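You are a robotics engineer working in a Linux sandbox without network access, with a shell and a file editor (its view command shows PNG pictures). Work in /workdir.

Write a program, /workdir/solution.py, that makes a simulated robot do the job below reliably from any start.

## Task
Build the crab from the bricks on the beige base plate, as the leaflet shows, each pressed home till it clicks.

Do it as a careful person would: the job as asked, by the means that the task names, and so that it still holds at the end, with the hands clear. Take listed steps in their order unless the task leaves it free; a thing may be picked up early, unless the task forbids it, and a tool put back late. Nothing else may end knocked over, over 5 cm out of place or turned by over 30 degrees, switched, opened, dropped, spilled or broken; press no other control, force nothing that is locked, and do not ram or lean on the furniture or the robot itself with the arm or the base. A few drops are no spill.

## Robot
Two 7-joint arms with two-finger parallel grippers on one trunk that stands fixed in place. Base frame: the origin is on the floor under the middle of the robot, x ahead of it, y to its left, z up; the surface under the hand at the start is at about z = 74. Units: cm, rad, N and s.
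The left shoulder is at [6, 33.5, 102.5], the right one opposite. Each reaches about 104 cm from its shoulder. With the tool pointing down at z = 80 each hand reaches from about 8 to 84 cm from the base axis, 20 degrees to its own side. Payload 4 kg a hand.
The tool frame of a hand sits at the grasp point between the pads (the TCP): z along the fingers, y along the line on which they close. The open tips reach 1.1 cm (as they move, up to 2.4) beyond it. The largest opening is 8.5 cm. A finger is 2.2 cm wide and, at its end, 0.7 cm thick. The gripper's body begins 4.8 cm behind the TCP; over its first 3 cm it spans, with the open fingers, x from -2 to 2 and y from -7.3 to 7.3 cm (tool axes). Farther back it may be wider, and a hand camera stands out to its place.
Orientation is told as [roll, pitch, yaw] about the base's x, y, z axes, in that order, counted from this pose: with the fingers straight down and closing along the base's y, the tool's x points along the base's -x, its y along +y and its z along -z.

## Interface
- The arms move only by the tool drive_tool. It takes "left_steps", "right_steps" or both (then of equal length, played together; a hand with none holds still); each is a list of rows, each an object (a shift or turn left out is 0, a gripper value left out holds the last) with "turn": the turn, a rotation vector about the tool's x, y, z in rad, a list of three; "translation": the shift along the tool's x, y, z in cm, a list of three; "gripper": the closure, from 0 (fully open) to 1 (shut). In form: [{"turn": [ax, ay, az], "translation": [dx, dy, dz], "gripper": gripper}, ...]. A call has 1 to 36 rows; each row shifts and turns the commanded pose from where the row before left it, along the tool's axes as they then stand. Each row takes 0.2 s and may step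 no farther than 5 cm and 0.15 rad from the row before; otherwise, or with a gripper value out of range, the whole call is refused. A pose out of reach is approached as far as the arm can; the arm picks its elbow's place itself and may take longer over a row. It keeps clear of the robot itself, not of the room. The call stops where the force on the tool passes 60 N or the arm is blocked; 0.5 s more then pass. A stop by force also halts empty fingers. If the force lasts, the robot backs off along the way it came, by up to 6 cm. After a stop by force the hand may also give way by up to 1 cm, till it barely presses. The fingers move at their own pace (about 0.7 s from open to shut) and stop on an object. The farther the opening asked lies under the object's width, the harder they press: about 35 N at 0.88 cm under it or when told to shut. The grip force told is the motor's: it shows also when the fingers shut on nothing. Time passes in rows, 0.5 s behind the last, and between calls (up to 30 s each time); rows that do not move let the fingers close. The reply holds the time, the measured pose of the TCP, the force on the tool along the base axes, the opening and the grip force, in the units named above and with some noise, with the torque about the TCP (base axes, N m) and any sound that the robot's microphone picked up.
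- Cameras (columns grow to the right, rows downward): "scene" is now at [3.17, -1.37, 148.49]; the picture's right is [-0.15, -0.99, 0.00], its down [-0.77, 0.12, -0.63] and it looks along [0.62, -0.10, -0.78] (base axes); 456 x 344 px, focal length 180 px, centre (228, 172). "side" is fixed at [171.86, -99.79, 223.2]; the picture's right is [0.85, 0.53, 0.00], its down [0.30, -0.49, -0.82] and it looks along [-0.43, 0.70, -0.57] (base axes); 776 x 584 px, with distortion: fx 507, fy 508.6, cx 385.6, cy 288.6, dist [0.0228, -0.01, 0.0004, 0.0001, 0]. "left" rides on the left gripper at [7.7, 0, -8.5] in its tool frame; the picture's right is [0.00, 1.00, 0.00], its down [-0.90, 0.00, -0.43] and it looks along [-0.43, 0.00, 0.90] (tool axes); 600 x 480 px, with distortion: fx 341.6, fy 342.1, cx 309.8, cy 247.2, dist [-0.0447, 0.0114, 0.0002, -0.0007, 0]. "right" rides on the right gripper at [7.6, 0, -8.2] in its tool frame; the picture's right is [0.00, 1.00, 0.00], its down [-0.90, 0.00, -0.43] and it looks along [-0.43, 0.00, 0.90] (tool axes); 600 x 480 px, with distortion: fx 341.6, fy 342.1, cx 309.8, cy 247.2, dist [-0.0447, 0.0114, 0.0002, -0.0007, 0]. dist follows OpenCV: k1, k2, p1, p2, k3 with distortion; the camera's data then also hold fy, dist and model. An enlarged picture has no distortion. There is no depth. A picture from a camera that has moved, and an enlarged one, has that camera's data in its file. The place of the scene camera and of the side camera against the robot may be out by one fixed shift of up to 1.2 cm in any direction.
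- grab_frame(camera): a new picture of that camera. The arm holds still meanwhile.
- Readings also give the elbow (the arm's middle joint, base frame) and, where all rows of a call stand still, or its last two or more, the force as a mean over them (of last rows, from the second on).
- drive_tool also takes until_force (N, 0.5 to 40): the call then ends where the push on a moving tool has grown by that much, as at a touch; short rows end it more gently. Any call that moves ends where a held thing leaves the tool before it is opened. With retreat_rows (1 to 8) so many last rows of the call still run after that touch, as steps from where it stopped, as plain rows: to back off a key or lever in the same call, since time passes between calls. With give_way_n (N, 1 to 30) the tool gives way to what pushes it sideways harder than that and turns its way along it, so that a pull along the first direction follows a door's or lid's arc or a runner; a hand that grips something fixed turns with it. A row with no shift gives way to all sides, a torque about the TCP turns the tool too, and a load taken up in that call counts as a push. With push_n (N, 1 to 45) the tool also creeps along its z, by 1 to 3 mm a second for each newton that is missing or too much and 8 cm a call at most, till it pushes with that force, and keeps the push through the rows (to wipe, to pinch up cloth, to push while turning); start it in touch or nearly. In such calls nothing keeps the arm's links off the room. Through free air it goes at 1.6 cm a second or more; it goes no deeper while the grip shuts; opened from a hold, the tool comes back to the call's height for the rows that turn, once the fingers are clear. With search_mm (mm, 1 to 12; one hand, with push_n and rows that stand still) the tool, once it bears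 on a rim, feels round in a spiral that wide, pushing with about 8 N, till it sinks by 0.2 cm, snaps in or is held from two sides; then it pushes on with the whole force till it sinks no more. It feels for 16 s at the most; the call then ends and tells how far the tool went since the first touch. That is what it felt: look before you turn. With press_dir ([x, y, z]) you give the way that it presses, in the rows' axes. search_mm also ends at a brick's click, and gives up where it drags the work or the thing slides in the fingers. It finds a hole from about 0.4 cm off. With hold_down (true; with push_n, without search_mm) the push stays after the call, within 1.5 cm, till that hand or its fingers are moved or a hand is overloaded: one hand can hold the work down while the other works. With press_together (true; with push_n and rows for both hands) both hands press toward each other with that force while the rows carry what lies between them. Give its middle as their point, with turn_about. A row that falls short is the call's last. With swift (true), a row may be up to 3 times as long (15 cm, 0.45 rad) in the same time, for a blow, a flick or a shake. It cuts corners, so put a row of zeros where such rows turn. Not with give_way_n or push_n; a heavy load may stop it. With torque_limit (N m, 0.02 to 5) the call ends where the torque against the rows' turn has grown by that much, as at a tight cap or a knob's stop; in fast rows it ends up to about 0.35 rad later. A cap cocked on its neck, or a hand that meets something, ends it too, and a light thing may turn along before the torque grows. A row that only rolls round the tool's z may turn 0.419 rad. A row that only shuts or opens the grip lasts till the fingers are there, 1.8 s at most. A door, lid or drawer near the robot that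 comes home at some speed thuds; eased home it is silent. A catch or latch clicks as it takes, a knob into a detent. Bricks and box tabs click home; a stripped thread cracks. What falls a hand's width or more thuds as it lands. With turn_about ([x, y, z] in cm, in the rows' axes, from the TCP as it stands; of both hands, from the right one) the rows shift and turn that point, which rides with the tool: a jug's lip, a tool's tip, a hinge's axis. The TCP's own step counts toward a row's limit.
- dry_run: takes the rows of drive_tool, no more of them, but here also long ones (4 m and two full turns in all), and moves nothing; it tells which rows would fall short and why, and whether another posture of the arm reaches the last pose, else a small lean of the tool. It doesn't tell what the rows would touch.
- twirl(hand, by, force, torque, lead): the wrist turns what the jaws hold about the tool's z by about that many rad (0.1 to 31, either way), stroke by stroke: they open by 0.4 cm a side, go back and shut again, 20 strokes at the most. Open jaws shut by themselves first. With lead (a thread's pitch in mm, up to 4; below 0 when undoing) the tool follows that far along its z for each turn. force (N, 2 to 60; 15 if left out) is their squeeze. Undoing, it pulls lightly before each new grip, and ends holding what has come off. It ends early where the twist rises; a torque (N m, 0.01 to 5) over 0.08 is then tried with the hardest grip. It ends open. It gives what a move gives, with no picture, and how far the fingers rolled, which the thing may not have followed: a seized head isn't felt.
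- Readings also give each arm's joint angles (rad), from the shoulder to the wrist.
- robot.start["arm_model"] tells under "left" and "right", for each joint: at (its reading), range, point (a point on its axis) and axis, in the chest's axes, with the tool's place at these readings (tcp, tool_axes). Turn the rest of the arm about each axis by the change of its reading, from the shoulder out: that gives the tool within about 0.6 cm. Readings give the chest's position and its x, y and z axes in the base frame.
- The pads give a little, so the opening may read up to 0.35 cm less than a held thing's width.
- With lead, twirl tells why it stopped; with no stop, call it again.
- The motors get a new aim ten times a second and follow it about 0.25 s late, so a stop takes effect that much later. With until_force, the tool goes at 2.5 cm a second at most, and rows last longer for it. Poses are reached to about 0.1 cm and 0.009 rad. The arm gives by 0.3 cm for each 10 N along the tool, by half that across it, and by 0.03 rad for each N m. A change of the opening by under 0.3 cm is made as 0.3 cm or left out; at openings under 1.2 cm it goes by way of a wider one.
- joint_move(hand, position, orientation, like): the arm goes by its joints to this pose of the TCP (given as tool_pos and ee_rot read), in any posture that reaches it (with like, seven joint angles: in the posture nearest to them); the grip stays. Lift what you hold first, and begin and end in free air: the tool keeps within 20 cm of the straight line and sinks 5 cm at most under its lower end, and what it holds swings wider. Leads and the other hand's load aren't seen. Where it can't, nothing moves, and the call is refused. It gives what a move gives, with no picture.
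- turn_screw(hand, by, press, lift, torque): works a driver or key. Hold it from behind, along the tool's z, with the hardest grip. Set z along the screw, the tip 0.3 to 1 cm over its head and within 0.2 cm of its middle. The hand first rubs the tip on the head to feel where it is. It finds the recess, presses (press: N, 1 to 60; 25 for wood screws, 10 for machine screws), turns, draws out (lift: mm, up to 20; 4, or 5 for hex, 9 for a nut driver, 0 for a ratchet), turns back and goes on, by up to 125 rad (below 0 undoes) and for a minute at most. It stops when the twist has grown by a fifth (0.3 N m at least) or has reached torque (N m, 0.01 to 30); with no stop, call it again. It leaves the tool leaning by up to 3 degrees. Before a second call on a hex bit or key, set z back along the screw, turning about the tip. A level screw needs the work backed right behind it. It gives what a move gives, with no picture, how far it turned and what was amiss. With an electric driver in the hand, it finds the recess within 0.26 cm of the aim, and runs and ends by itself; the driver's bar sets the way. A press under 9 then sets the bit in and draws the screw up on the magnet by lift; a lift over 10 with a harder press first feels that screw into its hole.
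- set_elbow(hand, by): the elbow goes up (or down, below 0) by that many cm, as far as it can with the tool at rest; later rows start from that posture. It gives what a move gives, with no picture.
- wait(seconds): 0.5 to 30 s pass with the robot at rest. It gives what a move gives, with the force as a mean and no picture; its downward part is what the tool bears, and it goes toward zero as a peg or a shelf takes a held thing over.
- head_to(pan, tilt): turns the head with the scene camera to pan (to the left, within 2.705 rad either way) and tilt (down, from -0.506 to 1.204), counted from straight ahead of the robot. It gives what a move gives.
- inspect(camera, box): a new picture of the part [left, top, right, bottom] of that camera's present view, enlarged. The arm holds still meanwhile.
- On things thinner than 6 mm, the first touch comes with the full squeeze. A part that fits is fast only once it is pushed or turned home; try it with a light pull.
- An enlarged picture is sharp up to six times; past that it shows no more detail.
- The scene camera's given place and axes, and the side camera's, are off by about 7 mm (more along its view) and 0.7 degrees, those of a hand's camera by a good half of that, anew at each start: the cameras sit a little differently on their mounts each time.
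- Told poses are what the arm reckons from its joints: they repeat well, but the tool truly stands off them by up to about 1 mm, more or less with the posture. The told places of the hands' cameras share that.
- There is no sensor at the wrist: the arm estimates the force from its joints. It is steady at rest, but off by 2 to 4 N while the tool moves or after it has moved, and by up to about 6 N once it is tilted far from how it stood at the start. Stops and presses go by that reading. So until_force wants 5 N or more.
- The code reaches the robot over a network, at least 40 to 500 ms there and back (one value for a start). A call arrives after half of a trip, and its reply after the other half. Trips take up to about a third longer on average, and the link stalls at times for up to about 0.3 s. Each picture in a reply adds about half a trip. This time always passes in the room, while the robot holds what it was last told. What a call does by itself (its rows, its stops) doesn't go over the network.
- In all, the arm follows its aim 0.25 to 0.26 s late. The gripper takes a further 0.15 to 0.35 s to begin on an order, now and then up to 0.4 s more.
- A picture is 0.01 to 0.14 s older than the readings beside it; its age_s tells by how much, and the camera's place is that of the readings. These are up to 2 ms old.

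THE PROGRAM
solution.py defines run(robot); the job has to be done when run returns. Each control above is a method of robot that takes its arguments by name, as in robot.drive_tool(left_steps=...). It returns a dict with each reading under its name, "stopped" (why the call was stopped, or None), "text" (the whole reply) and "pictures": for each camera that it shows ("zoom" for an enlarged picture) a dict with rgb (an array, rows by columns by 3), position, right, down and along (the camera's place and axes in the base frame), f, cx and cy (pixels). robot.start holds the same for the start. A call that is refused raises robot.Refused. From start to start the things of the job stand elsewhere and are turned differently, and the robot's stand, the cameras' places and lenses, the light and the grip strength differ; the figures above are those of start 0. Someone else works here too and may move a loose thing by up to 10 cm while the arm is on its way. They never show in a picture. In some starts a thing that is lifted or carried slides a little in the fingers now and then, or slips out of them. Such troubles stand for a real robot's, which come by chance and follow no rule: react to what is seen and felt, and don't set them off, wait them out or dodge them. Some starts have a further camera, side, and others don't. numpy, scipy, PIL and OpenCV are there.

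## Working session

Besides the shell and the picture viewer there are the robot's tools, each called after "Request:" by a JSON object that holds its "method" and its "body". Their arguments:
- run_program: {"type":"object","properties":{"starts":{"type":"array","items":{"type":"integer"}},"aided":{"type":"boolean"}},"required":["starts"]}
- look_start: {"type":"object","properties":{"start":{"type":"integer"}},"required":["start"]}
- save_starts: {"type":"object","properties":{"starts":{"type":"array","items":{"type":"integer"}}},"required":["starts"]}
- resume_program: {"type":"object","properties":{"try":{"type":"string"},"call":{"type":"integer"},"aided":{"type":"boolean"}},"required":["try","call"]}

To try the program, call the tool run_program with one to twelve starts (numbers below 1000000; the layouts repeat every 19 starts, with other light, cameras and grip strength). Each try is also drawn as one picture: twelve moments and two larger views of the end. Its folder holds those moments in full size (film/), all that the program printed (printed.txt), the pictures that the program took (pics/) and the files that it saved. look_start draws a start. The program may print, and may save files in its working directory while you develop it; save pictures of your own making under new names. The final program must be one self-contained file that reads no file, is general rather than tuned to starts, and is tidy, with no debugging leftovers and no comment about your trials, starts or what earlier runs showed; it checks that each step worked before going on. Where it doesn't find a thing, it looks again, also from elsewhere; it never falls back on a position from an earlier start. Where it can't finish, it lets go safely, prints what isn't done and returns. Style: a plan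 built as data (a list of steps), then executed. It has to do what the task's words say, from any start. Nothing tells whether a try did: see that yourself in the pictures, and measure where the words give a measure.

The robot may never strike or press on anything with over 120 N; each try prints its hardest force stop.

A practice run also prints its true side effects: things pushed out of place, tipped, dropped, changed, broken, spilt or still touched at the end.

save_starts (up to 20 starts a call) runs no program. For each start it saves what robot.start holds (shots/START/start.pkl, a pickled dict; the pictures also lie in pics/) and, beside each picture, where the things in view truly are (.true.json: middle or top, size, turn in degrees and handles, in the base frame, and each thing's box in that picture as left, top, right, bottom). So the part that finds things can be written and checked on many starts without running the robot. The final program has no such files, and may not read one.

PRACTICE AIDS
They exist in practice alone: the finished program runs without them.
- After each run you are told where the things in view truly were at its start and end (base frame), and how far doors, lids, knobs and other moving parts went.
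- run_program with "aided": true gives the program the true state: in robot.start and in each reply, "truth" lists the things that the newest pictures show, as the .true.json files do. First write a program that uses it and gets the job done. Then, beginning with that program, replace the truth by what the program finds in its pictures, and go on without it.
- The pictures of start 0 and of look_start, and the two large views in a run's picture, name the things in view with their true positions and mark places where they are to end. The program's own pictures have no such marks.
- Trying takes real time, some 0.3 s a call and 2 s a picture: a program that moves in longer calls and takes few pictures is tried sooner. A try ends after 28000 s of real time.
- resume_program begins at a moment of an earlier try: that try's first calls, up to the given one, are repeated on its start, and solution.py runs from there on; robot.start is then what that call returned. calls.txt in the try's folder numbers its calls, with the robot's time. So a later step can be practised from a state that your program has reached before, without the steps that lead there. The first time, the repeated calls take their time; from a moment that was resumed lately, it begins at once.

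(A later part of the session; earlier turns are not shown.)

```bash
mkdir -p /workdir/src && cd /workdir/src && cat > 1_model.py <<'E'
"""Builds the brick crab on the beige base plate, step by step as the leaflet shows.

The hand cameras find the bricks by colour and measure them by fitting their edges. The arm
nearer to the plate builds; the other one fetches the bricks that the first cannot reach.
Lengths are in cm, angles in rad, forces in N; a pose is a 4 x 4 matrix in the base frame.
"""
from collections import namedtuple

import cv2
import numpy as np
from scipy.optimize import least_squares
from scipy.spatial import ConvexHull
from scipy.spatial.transform import Rotation

# ------------------------------------------------------------------ geometry

UP = np.array([0.0, 0.0, 1.0])


def pose(position=(0, 0, 0), rotation=np.eye(3)):
    T = np.eye(4)
    T[:3, :3], T[:3, 3] = rotation, position
    return T


def turn(vector):
    return Rotation.from_rotvec(vector).as_matrix()


def turn_vector(rotation):
    return Rotation.from_matrix(rotation).as_rotvec()


def flat(x, y, z, yaw):
    return pose((x, y, z), turn((0, 0, yaw)))


def yaw_of(T):
    return np.arctan2(T[1, 0], T[0, 0])


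def tilt_of(T):
    return np.arccos(np.clip(T[2, 2], -1, 1))


def wrap(angle, period=2 * np.pi):
    return (angle + period / 2) % period - period / 2


def apply(T, points):
    return np.asarray(points) @ T[:3, :3].T + T[:3, 3]


def shifted(T, vector):
    return pose(T[:3, 3] + vector, T[:3, :3])


def at_height(T, z):
    return shifted(T, (z - T[2, 3]) * UP)


def nudged(T, step):
    """T after a shift step[:3] and a turn step[3:] about its own origin, along the base axes."""
    return pose(T[:3, 3] + step[:3], turn(step[3:]) @ T[:3, :3])


def step_between(A, B):
    return np.r_[B[:3, 3] - A[:3, 3], turn_vector(B[:3, :3] @ A[:3, :3].T)]


def apart(A, B):
    return np.linalg.norm(A[:2, 3] - B[:2, 3])


# ------------------------------------------------------------------ the bricks

PITCH, BRICK_H, PLATE_H, TOE_H, PLAY = 1.6, 1.92, 0.64, 0.4, 0.02
STUD_H, STUD_R, BORE_R = 0.42, 0.465, 0.29
OTHER, TABLE, RED, ORANGE, BEIGE, WHITE, BLACK, UNSEEN = range(8)


class Shape:
    """A convex body with hollow studs, its origin in the middle of its underside."""

    def __init__(self, corners, studs):
        self.corners = np.array(corners, float)
        self.size = self.corners.max(axis=0) + STUD_H * UP
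        self.radius = np.linalg.norm(self.corners[:, :2], axis=1).max()
        self.studs = np.array([(x, y, self.size[2]) for x, y in studs])
        ring = np.array([(np.cos(a), np.sin(a), 0) for a in np.arange(16) * np.pi / 8])
        self.outer = np.vstack([self.corners] + [stud + STUD_R * ring[::2] for stud in self.studs])
        self.outer = self.outer[ConvexHull(self.outer).vertices]
        hull = ConvexHull(self.corners)
        self.planes = np.unique(hull.equations.round(6), axis=0)
        # Samples along all edges: point, direction, and the normals of the two faces that meet.
        samples = []
        for i, face in enumerate(hull.simplices):
            for k, j in enumerate(hull.neighbors[i]):
                normals = hull.equations[[i, j], :3]
                if i < j and normals[0] @ normals[1] < 0.9999:
                    a, b = self.corners[np.delete(face, k)]
                    length = np.linalg.norm(b - a)
                    count = max(1, int(length / 0.15))
                    samples += [(a + (b - a) * (n + 0.5) / count, (b - a) / length, *normals) for n in range(count)]
        self.body_samples = len(samples)
        samples += [(stud + radius * out, np.cross(UP, out), UP, side * out)
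                    for stud in self.studs for radius, side in ((STUD_R, 1), (BORE_R, -1)) for out in ring]
        self.points, self.tangents, self.face1, self.face2 = np.array(samples).transpose(1, 0, 2)


def block(nx, ny, height=BRICK_H, sloped=False):
    """A brick of nx by ny studs; a sloped one falls toward +x and keeps one row of studs."""
    hx, hy = nx * PITCH / 2 - PLAY, ny * PITCH / 2 - PLAY
    top = [(PITCH - nx * PITCH / 2, height), (hx, TOE_H)] if sloped else [(hx, height)]
    side = [(-hx, 0), (-hx, height), *top, (hx, 0)]
    studs = [((i - (nx - 1) / 2) * PITCH, (j - (ny - 1) / 2) * PITCH)
             for i in range(1 if sloped else nx) for j in range(ny)]
    return Shape([(x, y, z) for x, z in side for y in (-hy, hy)], studs)


def cylinder():
    r = PITCH / 2 - PLAY
    return Shape([(r * np.cos(a), r * np.sin(a), z) for a in np.arange(32) * np.pi / 16 for z in (0, BRICK_H)], [(0, 0)])


# period: the least turn about z after which the brick looks the same; hold: where along x it is gripped.
Kind = namedtuple('Kind', 'name colour shape period hold')
PLATE = Kind('beige base plate', BEIGE, block(12, 10, PLATE_H), np.pi, 0)
WHITE_2X4 = Kind('white 2x4 brick', WHITE, block(4, 2), np.pi, 0)
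WHITE_2X2 = Kind('white 2x2 brick', WHITE, block(2, 2), np.pi / 2, 0)
ORANGE_2X4 = Kind('orange 2x4 brick', ORANGE, block(4, 2), np.pi, 0)
ORANGE_SLOPE = Kind('orange 2x2 sloped brick', ORANGE, block(2, 2, sloped=True), 2 * np.pi, -0.3)
RED_2X4 = Kind('red 2x4 brick', RED, block(4, 2), np.pi, 0)
RED_2X6 = Kind('red 2x6 brick', RED, block(6, 2), np.pi, 0)
RED_LONG_SLOPE = Kind('red 2x3 sloped brick', RED, block(3, 2, sloped=True), 2 * np.pi, -0.6)
RED_WIDE_SLOPE = Kind('red 2x4 sloped brick', RED, block(2, 4, sloped=True), 2 * np.pi, -0.25)
BLACK_ROUND = Kind('black round brick', BLACK, cylinder(), np.pi / 6, 0)
KINDS = [WHITE_2X4, WHITE_2X2, ORANGE_2X4, ORANGE_SLOPE, RED_2X4, RED_2X6, RED_LONG_SLOPE, RED_WIDE_SLOPE, BLACK_ROUND]

# ------------------------------------------------------------------ the plan

# Columns count from the left and rows from the front of the leaflet's view from above. facing is
# the way a brick's x points. A brick that goes right beside a neighbour is held by its studs.
Step = namedtuple('Step', 'number kind columns rows layer facing by_studs', defaults=[False])
RIGHT, BACK, LEFT, FRONT = 0, np.pi / 2, np.pi, -np.pi / 2
PLAN = [
    Step(2, WHITE_2X4, (4, 7), (8, 9), 0, RIGHT),
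    Step(2, WHITE_2X4, (4, 7), (4, 5), 0, RIGHT),
    Step(3, RED_LONG_SLOPE, (1, 3), (8, 9), 0, LEFT),
    Step(3, RED_LONG_SLOPE, (1, 3), (4, 5), 0, LEFT),
    Step(4, RED_LONG_SLOPE, (8, 10), (8, 9), 0, RIGHT),
    Step(4, RED_LONG_SLOPE, (8, 10), (4, 5), 0, RIGHT),
    Step(5, ORANGE_2X4, (2, 3), (0, 3), 0, BACK),
    Step(5, ORANGE_2X4, (8, 9), (0, 3), 0, BACK),
    Step(6, ORANGE_SLOPE, (2, 3), (0, 1), 1, FRONT),
    Step(6, ORANGE_SLOPE, (8, 9), (0, 1), 1, FRONT),
    Step(7, RED_2X6, (5, 6), (4, 9), 1, BACK),
    Step(8, RED_2X6, (3, 4), (4, 9), 1, BACK, by_studs=True),
    Step(8, RED_2X6, (7, 8), (4, 9), 1, BACK, by_studs=True),
    Step(9, RED_2X4, (5, 6), (6, 9), 2, BACK),
    Step(10, RED_WIDE_SLOPE, (3, 4), (6, 9), 2, LEFT),
    Step(10, RED_WIDE_SLOPE, (7, 8), (6, 9), 2, RIGHT),
    Step(11, WHITE_2X2, (3, 4), (4, 5), 2, BACK),
    Step(11, WHITE_2X2, (7, 8), (4, 5), 2, BACK),
    Step(12, BLACK_ROUND, (4, 4), (4, 4), 3, BACK),
    Step(12, BLACK_ROUND, (7, 7), (4, 4), 3, BACK),
]


def seat_of(step):
    """The pose of a step's brick on the plate."""
    return flat((np.mean(step.columns) - 5.5) * PITCH, (np.mean(step.rows) - 4.5) * PITCH,
                PLATE_H + step.layer * BRICK_H, step.facing)


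def open_side(step, built):
    """The way (plate axes) that leads off the bricks which the step's brick will touch sideways."""
    way = np.zeros(3)
    for other in (s for s in built if s.layer == step.layer):
        spans = (step.columns, other.columns), (step.rows, other.rows)
        gaps = [max(a[0] - b[1], b[0] - a[1]) for a, b in spans]
        if max(gaps) == 1:
            for axis in (0, 1):
                if gaps[axis] == 1:
                    way[axis] += np.sign(spans[axis][0][0] - spans[axis][1][0])
    return np.sign(way)

E
cat > 2_vision.py <<'E'

# ------------------------------------------------------------------ seeing

# How well each pixel label (in the order OTHER ... UNSEEN) suits a thing of a given colour.
SUITS = {RED: (0.3, -1.5, 1, 0, -0.5, 0, -0.3, 0),
         ORANGE: (0.3, -1.5, 0, 1, 0.7, 0, -0.5, 0),
         BEIGE: (0.3, -1.5, 0, 0.3, 1, 0.6, 0, 0),
         WHITE: (0.5, -1, 0, -0.3, 0.3, 1, -0.3, 0),
         BLACK: (0.5, -0.3, -0.5, -0.5, -0.5, -0.2, 1, 0)}
AREA_LOW, AREA_SIZE = np.array([35.0, -75.0]), np.array([80.0, 140.0])
Thing = namedtuple('Thing', 'kind pose')


def label(smooth):
    """Sorts the pixels by colour, with the turquoise table top as the measure of light."""
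    hue, sat, val = cv2.split(cv2.cvtColor(smooth, cv2.COLOR_RGB2HSV))
    hue = (hue + 60) % 360 - 60
    teal = (abs(hue - 180) < 35) & (sat > 0.15) & (val > 60)
    table_sat, table_val = (np.median(sat[teal]), np.median(val[teal])) if teal.sum() > 500 else (0.35, 170)
    labels = np.full(hue.shape, OTHER, np.uint8)
    labels[(sat < 0.25) & (val > 0.55 * table_val)] = WHITE
    labels[(abs(hue - 180) < 32) & (sat > 0.55 * table_sat)] = TABLE
    labels[(hue > 38) & (hue < 100) & (sat > 0.15)] = BEIGE
    labels[(hue > 12) & (hue <= 38) & (sat > 0.25)] = ORANGE
    labels[(hue <= 12) & (sat > 0.2)] = RED
    labels[(val < 0.3 * table_val) & (sat * val < 0.1 * table_val)] = BLACK
    return labels


def filled(points, shape):
    """A mask of the convex hull of these (column, row) points."""
    mask = np.zeros(shape, np.uint8)
    hull = cv2.convexHull(np.clip(points, -1e4, 1e4).astype(np.float32))
    cv2.fillConvexPoly(mask, np.rint(hull * 16).astype(np.int32), 1, shift=4)
    return mask > 0


def grown(mask, by):
    return cv2.dilate(mask.astype(np.uint8), np.ones((2 * by + 1, 2 * by + 1))) > 0


class View:
    """A picture without distortion from a hand camera."""

    def __init__(self, picture, mount, correction, hand_hulls):
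        axes = np.array([picture['right'], picture['down'], picture['along']]).T
        self.told = pose(picture['position'], Rotation.from_matrix(axes).as_matrix())
        self.camera = self.told @ correction
        self.eye = self.camera[:3, 3]
        self.tool = self.told @ np.linalg.inv(mount)
        self.f, self.centre = picture['f'], np.array([picture['cx'], picture['cy']])
        self.smooth = cv2.GaussianBlur(picture['rgb'].astype(np.float32), (0, 0), 0.8)
        self.labels = label(self.smooth)
        self.covered = np.any([self.mask(apply(self.tool, hull)) for hull in hand_hulls], axis=0)
        self.labels[self.covered] = UNSEEN

    def project(self, points, camera=None):
        camera = self.camera if camera is None else camera
        local = (np.asarray(points) - camera[:3, 3]) @ camera[:3, :3]
        depth = np.maximum(local[..., 2], 0.1)
        return local[..., :2] / depth[..., None] * self.f + self.centre, depth

    def mask(self, points):
        return filled(self.project(points)[0], self.smooth.shape[:2])

    def silhouette(self, thing):
        return self.mask(apply(thing.pose, thing.kind.shape.outer))

    def shows(self, points):
        """Which of these points lie in the picture and clear of the hand."""
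        uv, _ = self.project(points)
        inside = (uv > 3).all(axis=1) & (uv < np.array(self.covered.shape[::-1]) - 4).all(axis=1)
        inside[inside] = ~self.covered[uv[inside, 1].astype(int), uv[inside, 0].astype(int)]
        return inside


class Chart:
    """A view's labels laid out on a level plane."""

    def __init__(self, view, level, low, size, cell, labels=None):
        self.view, self.level, self.low, self.cell = view, level, np.array(low), cell
        rows, columns = np.mgrid[:int(size[1] / cell), :int(size[0] / cell)]
        uv, _ = view.project(np.dstack([low[0] + columns * cell, low[1] + rows * cell, np.full(rows.shape, level)]))
        self.labels = cv2.remap(view.labels if labels is None else labels, np.clip(uv, -9, 9999).astype(np.float32),
                                None, cv2.INTER_NEAREST, borderValue=UNSEEN)

    def cells(self, thing):
        """Where the lines of sight through a thing's corners meet the chart."""
        points, eye = apply(thing.pose, thing.kind.shape.outer), self.view.eye
        spots = eye[:2] + (points[:, :2] - eye[:2]) * ((eye[2] - self.level) / (eye[2] - points[:, 2]))[:, None]
        return (spots - self.low) / self.cell

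    def placings(self, parts, guesses):
        """Slides each guessed pose to where the parts' colours suit best; the best come first."""
        scores = {kind.colour: np.array(SUITS[kind.colour], np.float32)[self.labels] for kind, _ in parts}
        found = []
        for T in guesses:
            outlines = [self.cells(thing) for thing in placed(parts, T)]
            corner = np.floor(np.vstack(outlines).min(axis=0))
            stamp = np.zeros(np.ceil(np.vstack(outlines).max(axis=0) - corner)[::-1].astype(int) + 1, np.uint8)
            for (kind, _), outline in zip(parts, outlines):
                stamp[filled(outline - corner, stamp.shape)] = kind.colour
            if np.all(np.less_equal(stamp.shape, self.labels.shape)):
                total = sum(cv2.matchTemplate(score, (stamp == colour).astype(np.float32), cv2.TM_CCORR)
                            for colour, score in scores.items())
                _, value, _, at = cv2.minMaxLoc(total)
                found.append((value, shifted(T, np.r_[(at - corner) * self.cell, 0])))
        return [T for _, T in sorted(found, key=lambda item: -item[0])]


def alone(kind):
    return [Thing(kind, np.eye(4))]


def placed(parts, T):
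    return [Thing(kind, T @ place) for kind, place in parts]


def hidden(eye, points, thing):
    """Which points the thing's body hides from the eye."""
    inverse, planes = np.linalg.inv(thing.pose), thing.kind.shape.planes
    start = apply(inverse, eye)
    height = planes[:, :3] @ start + planes[:, 3] + 0.02
    rate = (apply(inverse, points) - start) @ planes[:, :3].T
    crossing = -height / np.where(rate == 0, 1e-9, rate)
    enter = np.where(rate < 0, crossing, 0).max(axis=1)
    leave = np.where(rate >= 0, crossing, 1).min(axis=1)
    return enter < np.minimum(leave, 1)


class Edges:
    """The edges that a view should show of parts at the pose T, and the picture's gradients across them."""

    def __init__(self, view, parts, T, blockers, reach):
        things, samples = placed(parts, T), []
        for kind, W in things:
            shape = kind.shape
            sight = apply(np.linalg.inv(W), view.eye) - shape.points
            front1, front2 = (sight * shape.face1).sum(axis=1) > 0, (sight * shape.face2).sum(axis=1) > 0
            sharp = (shape.face1 * shape.face2).sum(axis=1) < 0.95
            keep = np.flatnonzero((front1 != front2) | (front1 & front2 & sharp))
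            samples.append((apply(W, shape.points[keep]), shape.tangents[keep] @ W[:3, :3].T, keep < shape.body_samples))
        points, tangents, body = (np.concatenate(column) for column in zip(*samples))
        keep = view.shows(points)
        for thing in [*things, *blockers]:
            keep[keep] = ~hidden(view.eye, points[keep], thing)
        self.points, self.body, self.count = points[keep], body[keep], keep.sum()
        if self.count < 20:
            return
        self.uv, depth = view.project(self.points)
        along = view.project(self.points + 0.01 * tangents[keep])[0] - self.uv
        normals = along[:, ::-1] * (1, -1) / np.maximum(np.linalg.norm(along, axis=1), 1e-9)[:, None]
        self.scale = view.f / depth
        slant = (normals * (self.uv - view.centre)).sum(axis=1) / view.f
        push = (np.c_[normals, -slant] * self.scale[:, None]) @ view.camera[:3, :3].T
        self.jacobian = np.c_[push, np.cross(self.points - T[:3, 3], push)]
        self.half = int(2 * (reach * self.scale.max() + 3))
        offsets = np.arange(-self.half - 1, self.half + 2) / 2
        grid = (self.uv[:, None] + offsets[:, None] * normals[:, None]).astype(np.float32)
        profile = cv2.remap(view.smooth, grid, None, cv2.INTER_CUBIC, borderMode=cv2.BORDER_REPLICATE)
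        self.gradient = np.linalg.norm(profile[:, 2:] - profile[:, :-2], axis=2)

    def best_of(self, steps):
        """The pose step that lays the most samples on strong edges; outline and studs count alike."""
        strength = (self.gradient / (self.gradient + 12)).astype(np.float32)
        strength = cv2.GaussianBlur(strength, (0, 1), max(0.1 * np.median(self.scale), 1))
        rows = np.r_[np.flatnonzero(self.body)[::1 + self.body.sum() // 400],
                     np.flatnonzero(~self.body)[::1 + 2 * (self.count // 1500)]]
        weights = np.where(self.body[rows], 1 / max(self.body[rows].sum(), 50), 1 / max((~self.body[rows]).sum(), 50))
        merits = [strength[rows, np.clip(np.rint(2 * chunk @ self.jacobian[rows].T).astype(int) + self.half, 0, 2 * self.half)] @ weights
                  for chunk in np.array_split(steps, 1 + len(steps) // 1000)]
        return steps[np.concatenate(merits).argmax()]

    def match(self, width):
        """For each sample: how many pixels off the nearest strong edge lies, and a weight from 0 to 1."""
        g = self.gradient
        offsets = np.arange(-self.half + 1, self.half) / 2
        peak = (g[:, 1:-1] >= g[:, :-2]) & (g[:, 1:-1] > g[:, 2:])
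        spread = np.maximum(width * self.scale, 0.8)[:, None]
        merit = peak * g[:, 1:-1] / (g[:, 1:-1] + 8) * np.exp(-0.5 * (offsets / spread) ** 2)
        rows, best = np.arange(self.count), merit.argmax(axis=1)
        a, b, c = g[rows, best], g[rows, best + 1], g[rows, best + 2]
        return offsets[best] + 0.25 * np.clip((c - a) / np.maximum(2 * b - a - c, 1e-6), -1, 1), merit[rows, best]


# outline: the mean weight of the body's edges; evidence: the sum of all weights above what grain gives.
Fit = namedtuple('Fit', 'pose outline evidence')
SLIDE_AND_SPIN = np.eye(6)[[0, 1, 5]]


def fit(view, parts, T, leeway, reach=0.0, twist=0.0, blockers=(), ways=SLIDE_AND_SPIN):
    """Lays the parts' edges on the picture's, starting from T.

    It first tries shifts up to reach along the first two ways and turns up to twist about the third.
    leeway tells how far T may be off: (sideways, in height, in tilt, in yaw).
    """
    start, sigma = T, np.maximum(np.array(leeway, float)[[0, 0, 1, 2, 2, 3]], 1e-5)
    if reach:
        sweep = twist * max(kind.shape.radius for kind, _ in parts)
        edges = Edges(view, parts, T, blockers, 1.5 * reach + sweep)
        if edges.count >= 20:
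            shifts = np.linspace(-reach, reach, 2 * int(reach / 0.06) + 1)
            turns = np.linspace(-twist, twist, 2 * int(sweep / 0.08) + 1) if sweep > 0.08 else [0]
            T = nudged(T, edges.best_of(np.stack(np.meshgrid(shifts, shifts, turns), axis=-1).reshape(-1, 3) @ ways))
    for width in (0.1, 0.07, 0.05, 0.04, 0.04, 0.04):
        edges = Edges(view, parts, T, blockers, 2.5 * width)
        if edges.count < 20:
            return Fit(T, 0.0, 0.0)
        offset, weight = edges.match(width)
        weighted = edges.jacobian.T * weight / 4
        T = nudged(T, np.linalg.solve(weighted @ edges.jacobian + np.diag(sigma ** -2),
                                      weighted @ offset - step_between(start, T) / sigma ** 2))
    return Fit(T, weight[edges.body].sum() / max(edges.body.sum(), 20), (weight - 0.4).sum())


def suitability(view, things):
    """How well the colours within the things' silhouettes suit them (1 at best), and the share unseen."""
    expected = np.zeros(view.labels.shape, np.uint8)
    for thing in things:
        expected[view.silhouette(thing)] = thing.kind.colour
    seen = (expected > 0) & (view.labels != UNSEEN)
    score = sum(np.array(SUITS[colour])[view.labels[seen & (expected == colour)]].sum() for colour in SUITS)
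    corners = np.vstack([apply(thing.pose, thing.kind.shape.outer) for thing in things])
    return score / max(seen.sum(), 1), 1 - view.shows(corners).mean()


def find_work(view, parts, z, near=None, blockers=()):
    """The pose of the plate with what is built on it, sought about the pose near; None if it is not in view."""
    labels = view.labels.copy()
    for thing in blockers:
        labels[grown(view.silhouette(thing), 3)] = UNSEEN
    if near is None:
        chart = Chart(view, z + PLATE_H, AREA_LOW, AREA_SIZE, 0.3, labels)
        near, yaws = flat(*view.tool[:2, 3], z, 0), np.arange(-np.pi, 0, 0.04)
    else:
        chart = Chart(view, z + PLATE_H, near[:2, 3] - 27, (54, 54), 0.25, labels)
        yaws = yaw_of(near) + np.arange(-0.6, 0.61, 0.04)
    guesses = chart.placings(parts, [flat(*near[:2, 3], z, yaw) for yaw in yaws])
    if not guesses:
        return None
    guess = chart.placings(parts, [nudged(guesses[0], np.array([0, 0, 0, 0, 0, a])) for a in np.linspace(-0.04, 0.04, 5)])[0]
    for reach in (0.6, 0.2):
        result = fit(view, parts, guess, (1, 0.3, 0.01, 0.05), reach, reach / 20, blockers)
        guess = result.pose
    if result.outline > 0.45 and result.evidence > 30 and suitability(view, placed(parts, guess))[0] > 0.4:
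        return guess
    return None


def find_bricks(view, z, known=()):
    """The upright bricks that lie on the table in full view, leaving out the known things."""
    labels = view.labels.copy()
    for thing in known:
        labels[grown(view.silhouette(thing), 2) & (labels != UNSEEN)] = OTHER
    cell, found = 0.125, []
    whole = Chart(view, z + 1, AREA_LOW, AREA_SIZE, cell, labels)
    for colour in (RED, ORANGE, WHITE, BLACK):
        blobs = cv2.morphologyEx((whole.labels == colour).astype(np.uint8), cv2.MORPH_OPEN, np.ones((3, 3)))
        count, index, stats, _ = cv2.connectedComponentsWithStats(blobs)
        for i in range(1, count):
            x, y, w, h, area = stats[i]
            if (0.6 if colour == BLACK else 3) < area * cell ** 2 < 200:
                x0, y0 = max(x - 30, 0), max(y - 30, 0)
                blob = index[y0:y + h + 30, x0:x + w + 30] == i
                chart = Chart(view, z + 1, AREA_LOW + cell * np.array([x0, y0]), cell * np.array(blob.shape[::-1]), cell, labels)
                for brick in explain_blob(chart, blob, colour, z):
                    if all(apart(brick.pose, other.pose) > 1.4 for other in found):
                        found.append(brick)
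    return found


def explain_blob(chart, blob, colour, z):
    """Takes bricks off a patch of colour, the best supported first, till none is left."""
    view, bricks = chart.view, []
    around = grown(blob, 4)
    if (chart.labels[around & ~blob] == TABLE).mean() < 0.2:
        return bricks
    chart.labels[~grown(blob, 8) & (chart.labels == colour)] = TABLE
    while blob.sum() * chart.cell ** 2 > (0.6 if colour == BLACK else 6 if bricks else 3):
        middle = chart.low + np.argwhere(blob).mean(axis=0)[::-1] * chart.cell
        trials = []
        for kind in (k for k in KINDS if k.colour == colour):
            spins = kind is not BLACK_ROUND
            yaws = np.linspace(0, kind.period, max(1, int(kind.period * kind.shape.radius / 0.45)), endpoint=False)
            tried = []
            for T in chart.placings(alone(kind), [flat(*middle, z, yaw) for yaw in yaws]):
                if len(tried) < 4 and all(abs(wrap(yaw_of(T) - yaw, kind.period)) > 0.9 for yaw in tried):
                    tried.append(yaw_of(T))
                    result = fit(view, alone(kind), T, (1, 0.1, 0.005, 0.3 * spins), 0.4, 0.15 * spins, bricks)
                    trials.append((result, Thing(kind, result.pose)))
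        if not trials:
            break
        result, brick = max(trials, key=lambda trial: trial[0].evidence)
        suits, unseen = suitability(view, [brick])
        if result.outline < 0.47 or suits < (0.15 if colour == BLACK else 0.3) or unseen > 0.05:
            break
        bricks.append(brick)
        taken = filled(chart.cells(brick), blob.shape)
        chart.labels[taken] = UNSEEN
        rest = cv2.morphologyEx((blob & ~grown(taken, 2)).astype(np.uint8), cv2.MORPH_OPEN, np.ones((5, 5))) > 0
        if rest.sum() >= blob.sum():
            break
        blob = rest
    return bricks

E
cat > 3_hand.py <<'E'

# ------------------------------------------------------------------ the arms

FINGERS_DOWN = pose(rotation=np.diag([-1.0, 1.0, -1.0]))
MAX_WIDTH = 8.5
WRIST_LENGTH, ARM_LENGTH = 31.0, 72.6


def tip_length(width):
    """How far the fingertips reach beyond the TCP at this opening."""
    return np.sqrt(5.715 ** 2 - (width / 2 - 0.55) ** 2) - 3.34


def hand_hulls(width, margin=0.0):
    """Convex pieces (tool axes) that enclose the pads, the links and the palm."""
    tip, half = tip_length(width), width / 2
    pad = [(half - margin, tip + margin), (half + 0.75 + margin, tip + margin), (half + 1.5 + margin, tip - 1.2),
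           (half + 2.0 + margin, tip - 3.9), (half - margin, tip - 3.9)]
    links = [(half + 0.2 - margin, tip - 3.6 + margin), (half + 2.3 + margin, tip - 3.6 + margin),
             (half / 2 + 5.3 + margin, -5.5), (half / 2 + 5.3 + margin, -8), (0.8, -8), (min(half, 1.2), -5.2)]
    hulls = [[(x, side * y, z) for x in (-depth - margin, depth + margin) for y, z in outline]
             for side in (1, -1) for outline, depth in ((pad, 1.1), (links, 2.0))]
    return hulls + [[(x, y, z) for x in (-3, 3) for y in (-4, 4) for z in (-5, -8)]]


def upright(x, y, z, yaw):
    """The pose of a tool that points straight down; at yaw 0 its camera is on the robot's side."""
    return flat(x, y, z, yaw) @ FINGERS_DOWN


class Hand:
    def __init__(self, robot, name):
        self.robot, self.name, self.side = robot, name, 1 if name == 'left' else -1
        self.readings = robot.start
        self.shoulder = np.add(robot.start['chest position'], robot.start['arm_model'][name]['point'][1])
        self.aim = self.tool
        self.correction = np.eye(4)
        picture = robot.grab_frame(camera=name)['pictures'][name]
        axes = np.array([picture['right'], picture['down'], picture['along']]).T
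        self.mount = np.linalg.inv(self.tool) @ pose(picture['position'], Rotation.from_matrix(axes).as_matrix())
        self.box = [0, 0, *picture['rgb'].shape[1::-1]]
        self.calibrated = self.parked = self.clicked = False

    @property
    def tool(self):
        rotation = Rotation.from_euler('xyz', self.readings[self.name + '_ee_rot']).as_matrix()
        return pose(self.readings[self.name + '_tool_pos'], rotation) @ FINGERS_DOWN

    @property
    def width(self):
        return self.readings[self.name + '_width']

    @property
    def force(self):
        return np.array(self.readings[self.name + '_wrist_force'])

    def outward(self, position):
        way = np.r_[position[:2] - self.shoulder[:2], 0]
        return way / np.linalg.norm(way)

    def bearing(self, position):
        way = self.outward(position)
        return np.arctan2(way[1], way[0])

    def winding(self, T):
        """How far the wrist is turned away from its stop at the tool pose T."""
        return (self.side * (yaw_of(T @ FINGERS_DOWN) - self.bearing(T[:3, 3])) + 0.35) % (2 * np.pi) - 0.35

    def slack(self, T):
        """By how much the arm could stretch farther at the tool pose T."""
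        return ARM_LENGTH - np.linalg.norm(T[:3, 3] - WRIST_LENGTH * T[:3, 2] - self.shoulder)

    def reaches(self, T):
        return self.slack(T) > 0 and 0.1 < self.winding(T) < 5.6

    def facing_out(self, x, y, z, lean=0.0, winding=0.4):
        """An easy tool pose with the camera toward the shoulder and the fingers leant outward."""
        T = upright(x, y, z, self.bearing(np.array([x, y])) + self.side * winding)
        return nudged(T, np.r_[0, 0, 0, lean * np.cross(self.outward(T[:3, 3]), UP)])

    def drive(self, rows, **options):
        """Runs rows; True unless the call was stopped."""
        self.parked = False
        for first in range(0, len(rows), 36):
            self.readings = self.robot.drive_tool(**{self.name + '_steps': rows[first:first + 36]}, **options)
            self.clicked |= 'click' in str(self.readings.get('heard', ''))
            if self.readings['stopped']:
                self.aim = self.tool
                return False
        return True

    def line(self, A, B, pace):
        """Tool poses from A to B; the wrist turns the way that does not pass its stop."""
        yaws = [self.bearing(T[:3, 3]) + self.side * self.winding(T) for T in (A, B)]
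        leans = [turn_vector(T[:3, :3] @ upright(0, 0, 0, yaw)[:3, :3].T) for T, yaw in zip((A, B), yaws)]
        count = int(max(np.linalg.norm(B[:3, 3] - A[:3, 3]) / pace,
                        (abs(yaws[1] - yaws[0]) + np.linalg.norm(leans[1] - leans[0])) / 0.14)) + 1
        return [nudged(upright(*state[:4]), np.r_[0, 0, 0, state[4:]]) for state in
                np.linspace(np.r_[A[:3, 3], yaws[0], leans[0]], np.r_[B[:3, 3], yaws[1], leans[1]], count + 1)[1:]]

    def move(self, *poses, width=None, pace=4.0, rest=0, **options):
        rows = []
        for goal in poses:
            for T in self.line(self.aim, goal, pace):
                step = np.linalg.inv(self.aim) @ T
                rows.append({'translation': step[:3, 3].tolist(), 'turn': turn_vector(step[:3, :3]).tolist()})
                self.aim = T
        if width is not None:
            rows[0]['gripper'] = closure(width)
        return self.drive(rows + [{}] * rest, **options)

    def open_to(self, width):
        self.drive([{'gripper': closure(width)}])

    def settle(self, goal, within=0.025, tries=5):
        """Corrects the aim till the tool stands at the goal; the joints alone miss it by a millimetre."""
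        for _ in range(tries):
            error = step_between(self.tool, goal)
            if np.linalg.norm(error * (1, 1, 0.3, 2, 2, 4)) < within:
                break
            self.move(nudged(self.aim, 0.8 * error), rest=1)

    def feel(self, z, force=6.0):
        """Goes down to the height z at most; True if it met something on the way."""
        return not self.move(at_height(self.aim, z), pace=0.25, until_force=force)

    def look(self):
        picture = self.robot.inspect(camera=self.name, box=self.box)['pictures']['zoom']
        return View(picture, self.mount, self.correction, hand_hulls(self.width, 0.12 if self.calibrated else 0.6))


def closure(width):
    return float(np.clip(1 - width / MAX_WIDTH, 0, 1))

E
```

```text
(no output)
```

```bash
cd /workdir; ls; ls dev src runs; cat src/1_model.py
```

```text
dev
pics
runs
shots
solution.py
src
start0
dev:
a.png
b.png
base.py
comp.py
comp2.py
data.py
det.py
leaflet.png
mosaic.png
sheet.py
t1.py
t2.py
t3.py
t4.py
vis.py

runs:
002_start0
003_start0
004_start0
005_start6
006_start6
007_start6
008_start6
009_start6
010_start6
011_start6

src:
1_model.py
2_vision.py
3_hand.py
"""Builds the brick crab on the beige base plate, step by step as the leaflet shows.

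The hand cameras find the bricks by colour and measure them by fitting their edges. The arm
nearer to the plate builds; the other one fetches the bricks that the first cannot reach.
Lengths are in cm, angles in rad, forces in N; a pose is a 4 x 4 matrix in the base frame.
"""
from collections import namedtuple

import cv2
import numpy as np
from scipy.optimize import least_squares
from scipy.spatial import ConvexHull
from scipy.spatial.transform import Rotation

# ------------------------------------------------------------------ geometry

UP = np.array([0.0, 0.0, 1.0])


def pose(position=(0, 0, 0), rotation=np.eye(3)):
    T = np.eye(4)
    T[:3, :3], T[:3, 3] = rotation, position
    return T


def turn(vector):
    return Rotation.from_rotvec(vector).as_matrix()


def turn_vector(rotation):
    return Rotation.from_matrix(rotation).as_rotvec()


def flat(x, y, z, yaw):
    return pose((x, y, z), turn((0, 0, yaw)))


def yaw_of(T):
    return np.arctan2(T[1, 0], T[0, 0])


def tilt_of(T):
    return np.arccos(np.clip(T[2, 2], -1, 1))


def wrap(angle, period=2 * np.pi):
    return (angle + period / 2) % period - period / 2


def apply(T, points):
    return np.asarray(points) @ T[:3, :3].T + T[:3, 3]


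def shifted(T, vector):
    return pose(T[:3, 3] + vector, T[:3, :3])


def at_height(T, z):
    return shifted(T, (z - T[2, 3]) * UP)


def nudged(T, step):
    """T after a shift step[:3] and a turn step[3:] about its own origin, along the base axes."""
    return pose(T[:3, 3] + step[:3], turn(step[3:]) @ T[:3, :3])


def step_between(A, B):
    return np.r_[B[:3, 3] - A[:3, 3], turn_vector(B[:3, :3] @ A[:3, :3].T)]


def apart(A, B):
    return np.linalg.norm(A[:2, 3] - B[:2, 3])


# ------------------------------------------------------------------ the bricks

PITCH, BRICK_H, PLATE_H, TOE_H, PLAY = 1.6, 1.92, 0.64, 0.4, 0.02
STUD_H, STUD_R, BORE_R = 0.42, 0.465, 0.29
OTHER, TABLE, RED, ORANGE, BEIGE, WHITE, BLACK, UNSEEN = range(8)


class Shape:
    """A convex body with hollow studs, its origin in the middle of its underside."""

    def __init__(self, corners, studs):
        self.corners = np.array(corners, float)
        self.size = self.corners.max(axis=0) + STUD_H * UP
        self.radius = np.linalg.norm(self.corners[:, :2], axis=1).max()
        self.studs = np.array([(x, y, self.size[2]) for x, y in studs])
        ring = np.array([(np.cos(a), np.sin(a), 0) for a in np.arange(16) * np.pi / 8])
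        self.outer = np.vstack([self.corners] + [stud + STUD_R * ring[::2] for stud in self.studs])
        self.outer = self.outer[ConvexHull(self.outer).vertices]
        hull = ConvexHull(self.corners)
        self.planes = np.unique(hull.equations.round(6), axis=0)
        # Samples along all edges: point, direction, and the normals of the two faces that meet.
        samples = []
        for i, face in enumerate(hull.simplices):
            for k, j in enumerate(hull.neighbors[i]):
                normals = hull.equations[[i, j], :3]
                if i < j and normals[0] @ normals[1] < 0.9999:
                    a, b = self.corners[np.delete(face, k)]
                    length = np.linalg.norm(b - a)
                    count = max(1, int(length / 0.15))
                    samples += [(a + (b - a) * (n + 0.5) / count, (b - a) / length, *normals) for n in range(count)]
        self.body_samples = len(samples)
        samples += [(stud + radius * out, np.cross(UP, out), UP, side * out)
                    for stud in self.studs for radius, side in ((STUD_R, 1), (BORE_R, -1)) for out in ring]
        self.points, self.tangents, self.face1, self.face2 = np.array(samples).transpose(1, 0, 2)


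def block(nx, ny, height=BRICK_H, sloped=False):
    """A brick of nx by ny studs; a sloped one falls toward +x and keeps one row of studs."""
    hx, hy = nx * PITCH / 2 - PLAY, ny * PITCH / 2 - PLAY
    top = [(PITCH - nx * PITCH / 2, height), (hx, TOE_H)] if sloped else [(hx, height)]
    side = [(-hx, 0), (-hx, height), *top, (hx, 0)]
    studs = [((i - (nx - 1) / 2) * PITCH, (j - (ny - 1) / 2) * PITCH)
             for i in range(1 if sloped else nx) for j in range(ny)]
    return Shape([(x, y, z) for x, z in side for y in (-hy, hy)], studs)


def cylinder():
    r = PITCH / 2 - PLAY
    return Shape([(r * np.cos(a), r * np.sin(a), z) for a in np.arange(32) * np.pi / 16 for z in (0, BRICK_H)], [(0, 0)])


# period: the least turn about z after which the brick looks the same; hold: where along x it is gripped.
Kind = namedtuple('Kind', 'name colour shape period hold')
PLATE = Kind('beige base plate', BEIGE, block(12, 10, PLATE_H), np.pi, 0)
WHITE_2X4 = Kind('white 2x4 brick', WHITE, block(4, 2), np.pi, 0)
WHITE_2X2 = Kind('white 2x2 brick', WHITE, block(2, 2), np.pi / 2, 0)
ORANGE_2X4 = Kind('orange 2x4 brick', ORANGE, block(4, 2), np.pi, 0)
ORANGE_SLOPE = Kind('orange 2x2 sloped brick', ORANGE, block(2, 2, sloped=True), 2 * np.pi, -0.3)
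RED_2X4 = Kind('red 2x4 brick', RED, block(4, 2), np.pi, 0)
RED_2X6 = Kind('red 2x6 brick', RED, block(6, 2), np.pi, 0)
RED_LONG_SLOPE = Kind('red 2x3 sloped brick', RED, block(3, 2, sloped=True), 2 * np.pi, -0.6)
RED_WIDE_SLOPE = Kind('red 2x4 sloped brick', RED, block(2, 4, sloped=True), 2 * np.pi, -0.25)
BLACK_ROUND = Kind('black round brick', BLACK, cylinder(), np.pi / 6, 0)
KINDS = [WHITE_2X4, WHITE_2X2, ORANGE_2X4, ORANGE_SLOPE, RED_2X4, RED_2X6, RED_LONG_SLOPE, RED_WIDE_SLOPE, BLACK_ROUND]

# ------------------------------------------------------------------ the plan

# Columns count from the left and rows from the front of the leaflet's view from above. facing is
# the way a brick's x points. A brick that goes right beside a neighbour is held by its studs.
Step = namedtuple('Step', 'number kind columns rows layer facing by_studs', defaults=[False])
RIGHT, BACK, LEFT, FRONT = 0, np.pi / 2, np.pi, -np.pi / 2
PLAN = [
    Step(2, WHITE_2X4, (4, 7), (8, 9), 0, RIGHT),
    Step(2, WHITE_2X4, (4, 7), (4, 5), 0, RIGHT),
    Step(3, RED_LONG_SLOPE, (1, 3), (8, 9), 0, LEFT),
    Step(3, RED_LONG_SLOPE, (1, 3), (4, 5), 0, LEFT),
    Step(4, RED_LONG_SLOPE, (8, 10), (8, 9), 0, RIGHT),
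    Step(4, RED_LONG_SLOPE, (8, 10), (4, 5), 0, RIGHT),
    Step(5, ORANGE_2X4, (2, 3), (0, 3), 0, BACK),
    Step(5, ORANGE_2X4, (8, 9), (0, 3), 0, BACK),
    Step(6, ORANGE_SLOPE, (2, 3), (0, 1), 1, FRONT),
    Step(6, ORANGE_SLOPE, (8, 9), (0, 1), 1, FRONT),
    Step(7, RED_2X6, (5, 6), (4, 9), 1, BACK),
    Step(8, RED_2X6, (3, 4), (4, 9), 1, BACK, by_studs=True),
    Step(8, RED_2X6, (7, 8), (4, 9), 1, BACK, by_studs=True),
    Step(9, RED_2X4, (5, 6), (6, 9), 2, BACK),
    Step(10, RED_WIDE_SLOPE, (3, 4), (6, 9), 2, LEFT),
    Step(10, RED_WIDE_SLOPE, (7, 8), (6, 9), 2, RIGHT),
    Step(11, WHITE_2X2, (3, 4), (4, 5), 2, BACK),
    Step(11, WHITE_2X2, (7, 8), (4, 5), 2, BACK),
    Step(12, BLACK_ROUND, (4, 4), (4, 4), 3, BACK),
    Step(12, BLACK_ROUND, (7, 7), (4, 4), 3, BACK),
]


def seat_of(step):
    """The pose of a step's brick on the plate."""
    return flat((np.mean(step.columns) - 5.5) * PITCH, (np.mean(step.rows) - 4.5) * PITCH,
                PLATE_H + step.layer * BRICK_H, step.facing)


def open_side(step, built):
    """The way (plate axes) that leads off the bricks which the step's brick will touch sideways."""
    way = np.zeros(3)
    for other in (s for s in built if s.layer == step.layer):
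        spans = (step.columns, other.columns), (step.rows, other.rows)
        gaps = [max(a[0] - b[1], b[0] - a[1]) for a, b in spans]
        if max(gaps) == 1:
            for axis in (0, 1):
                if gaps[axis] == 1:
                    way[axis] += np.sign(spans[axis][0][0] - spans[axis][1][0])
    return np.sign(way)
```

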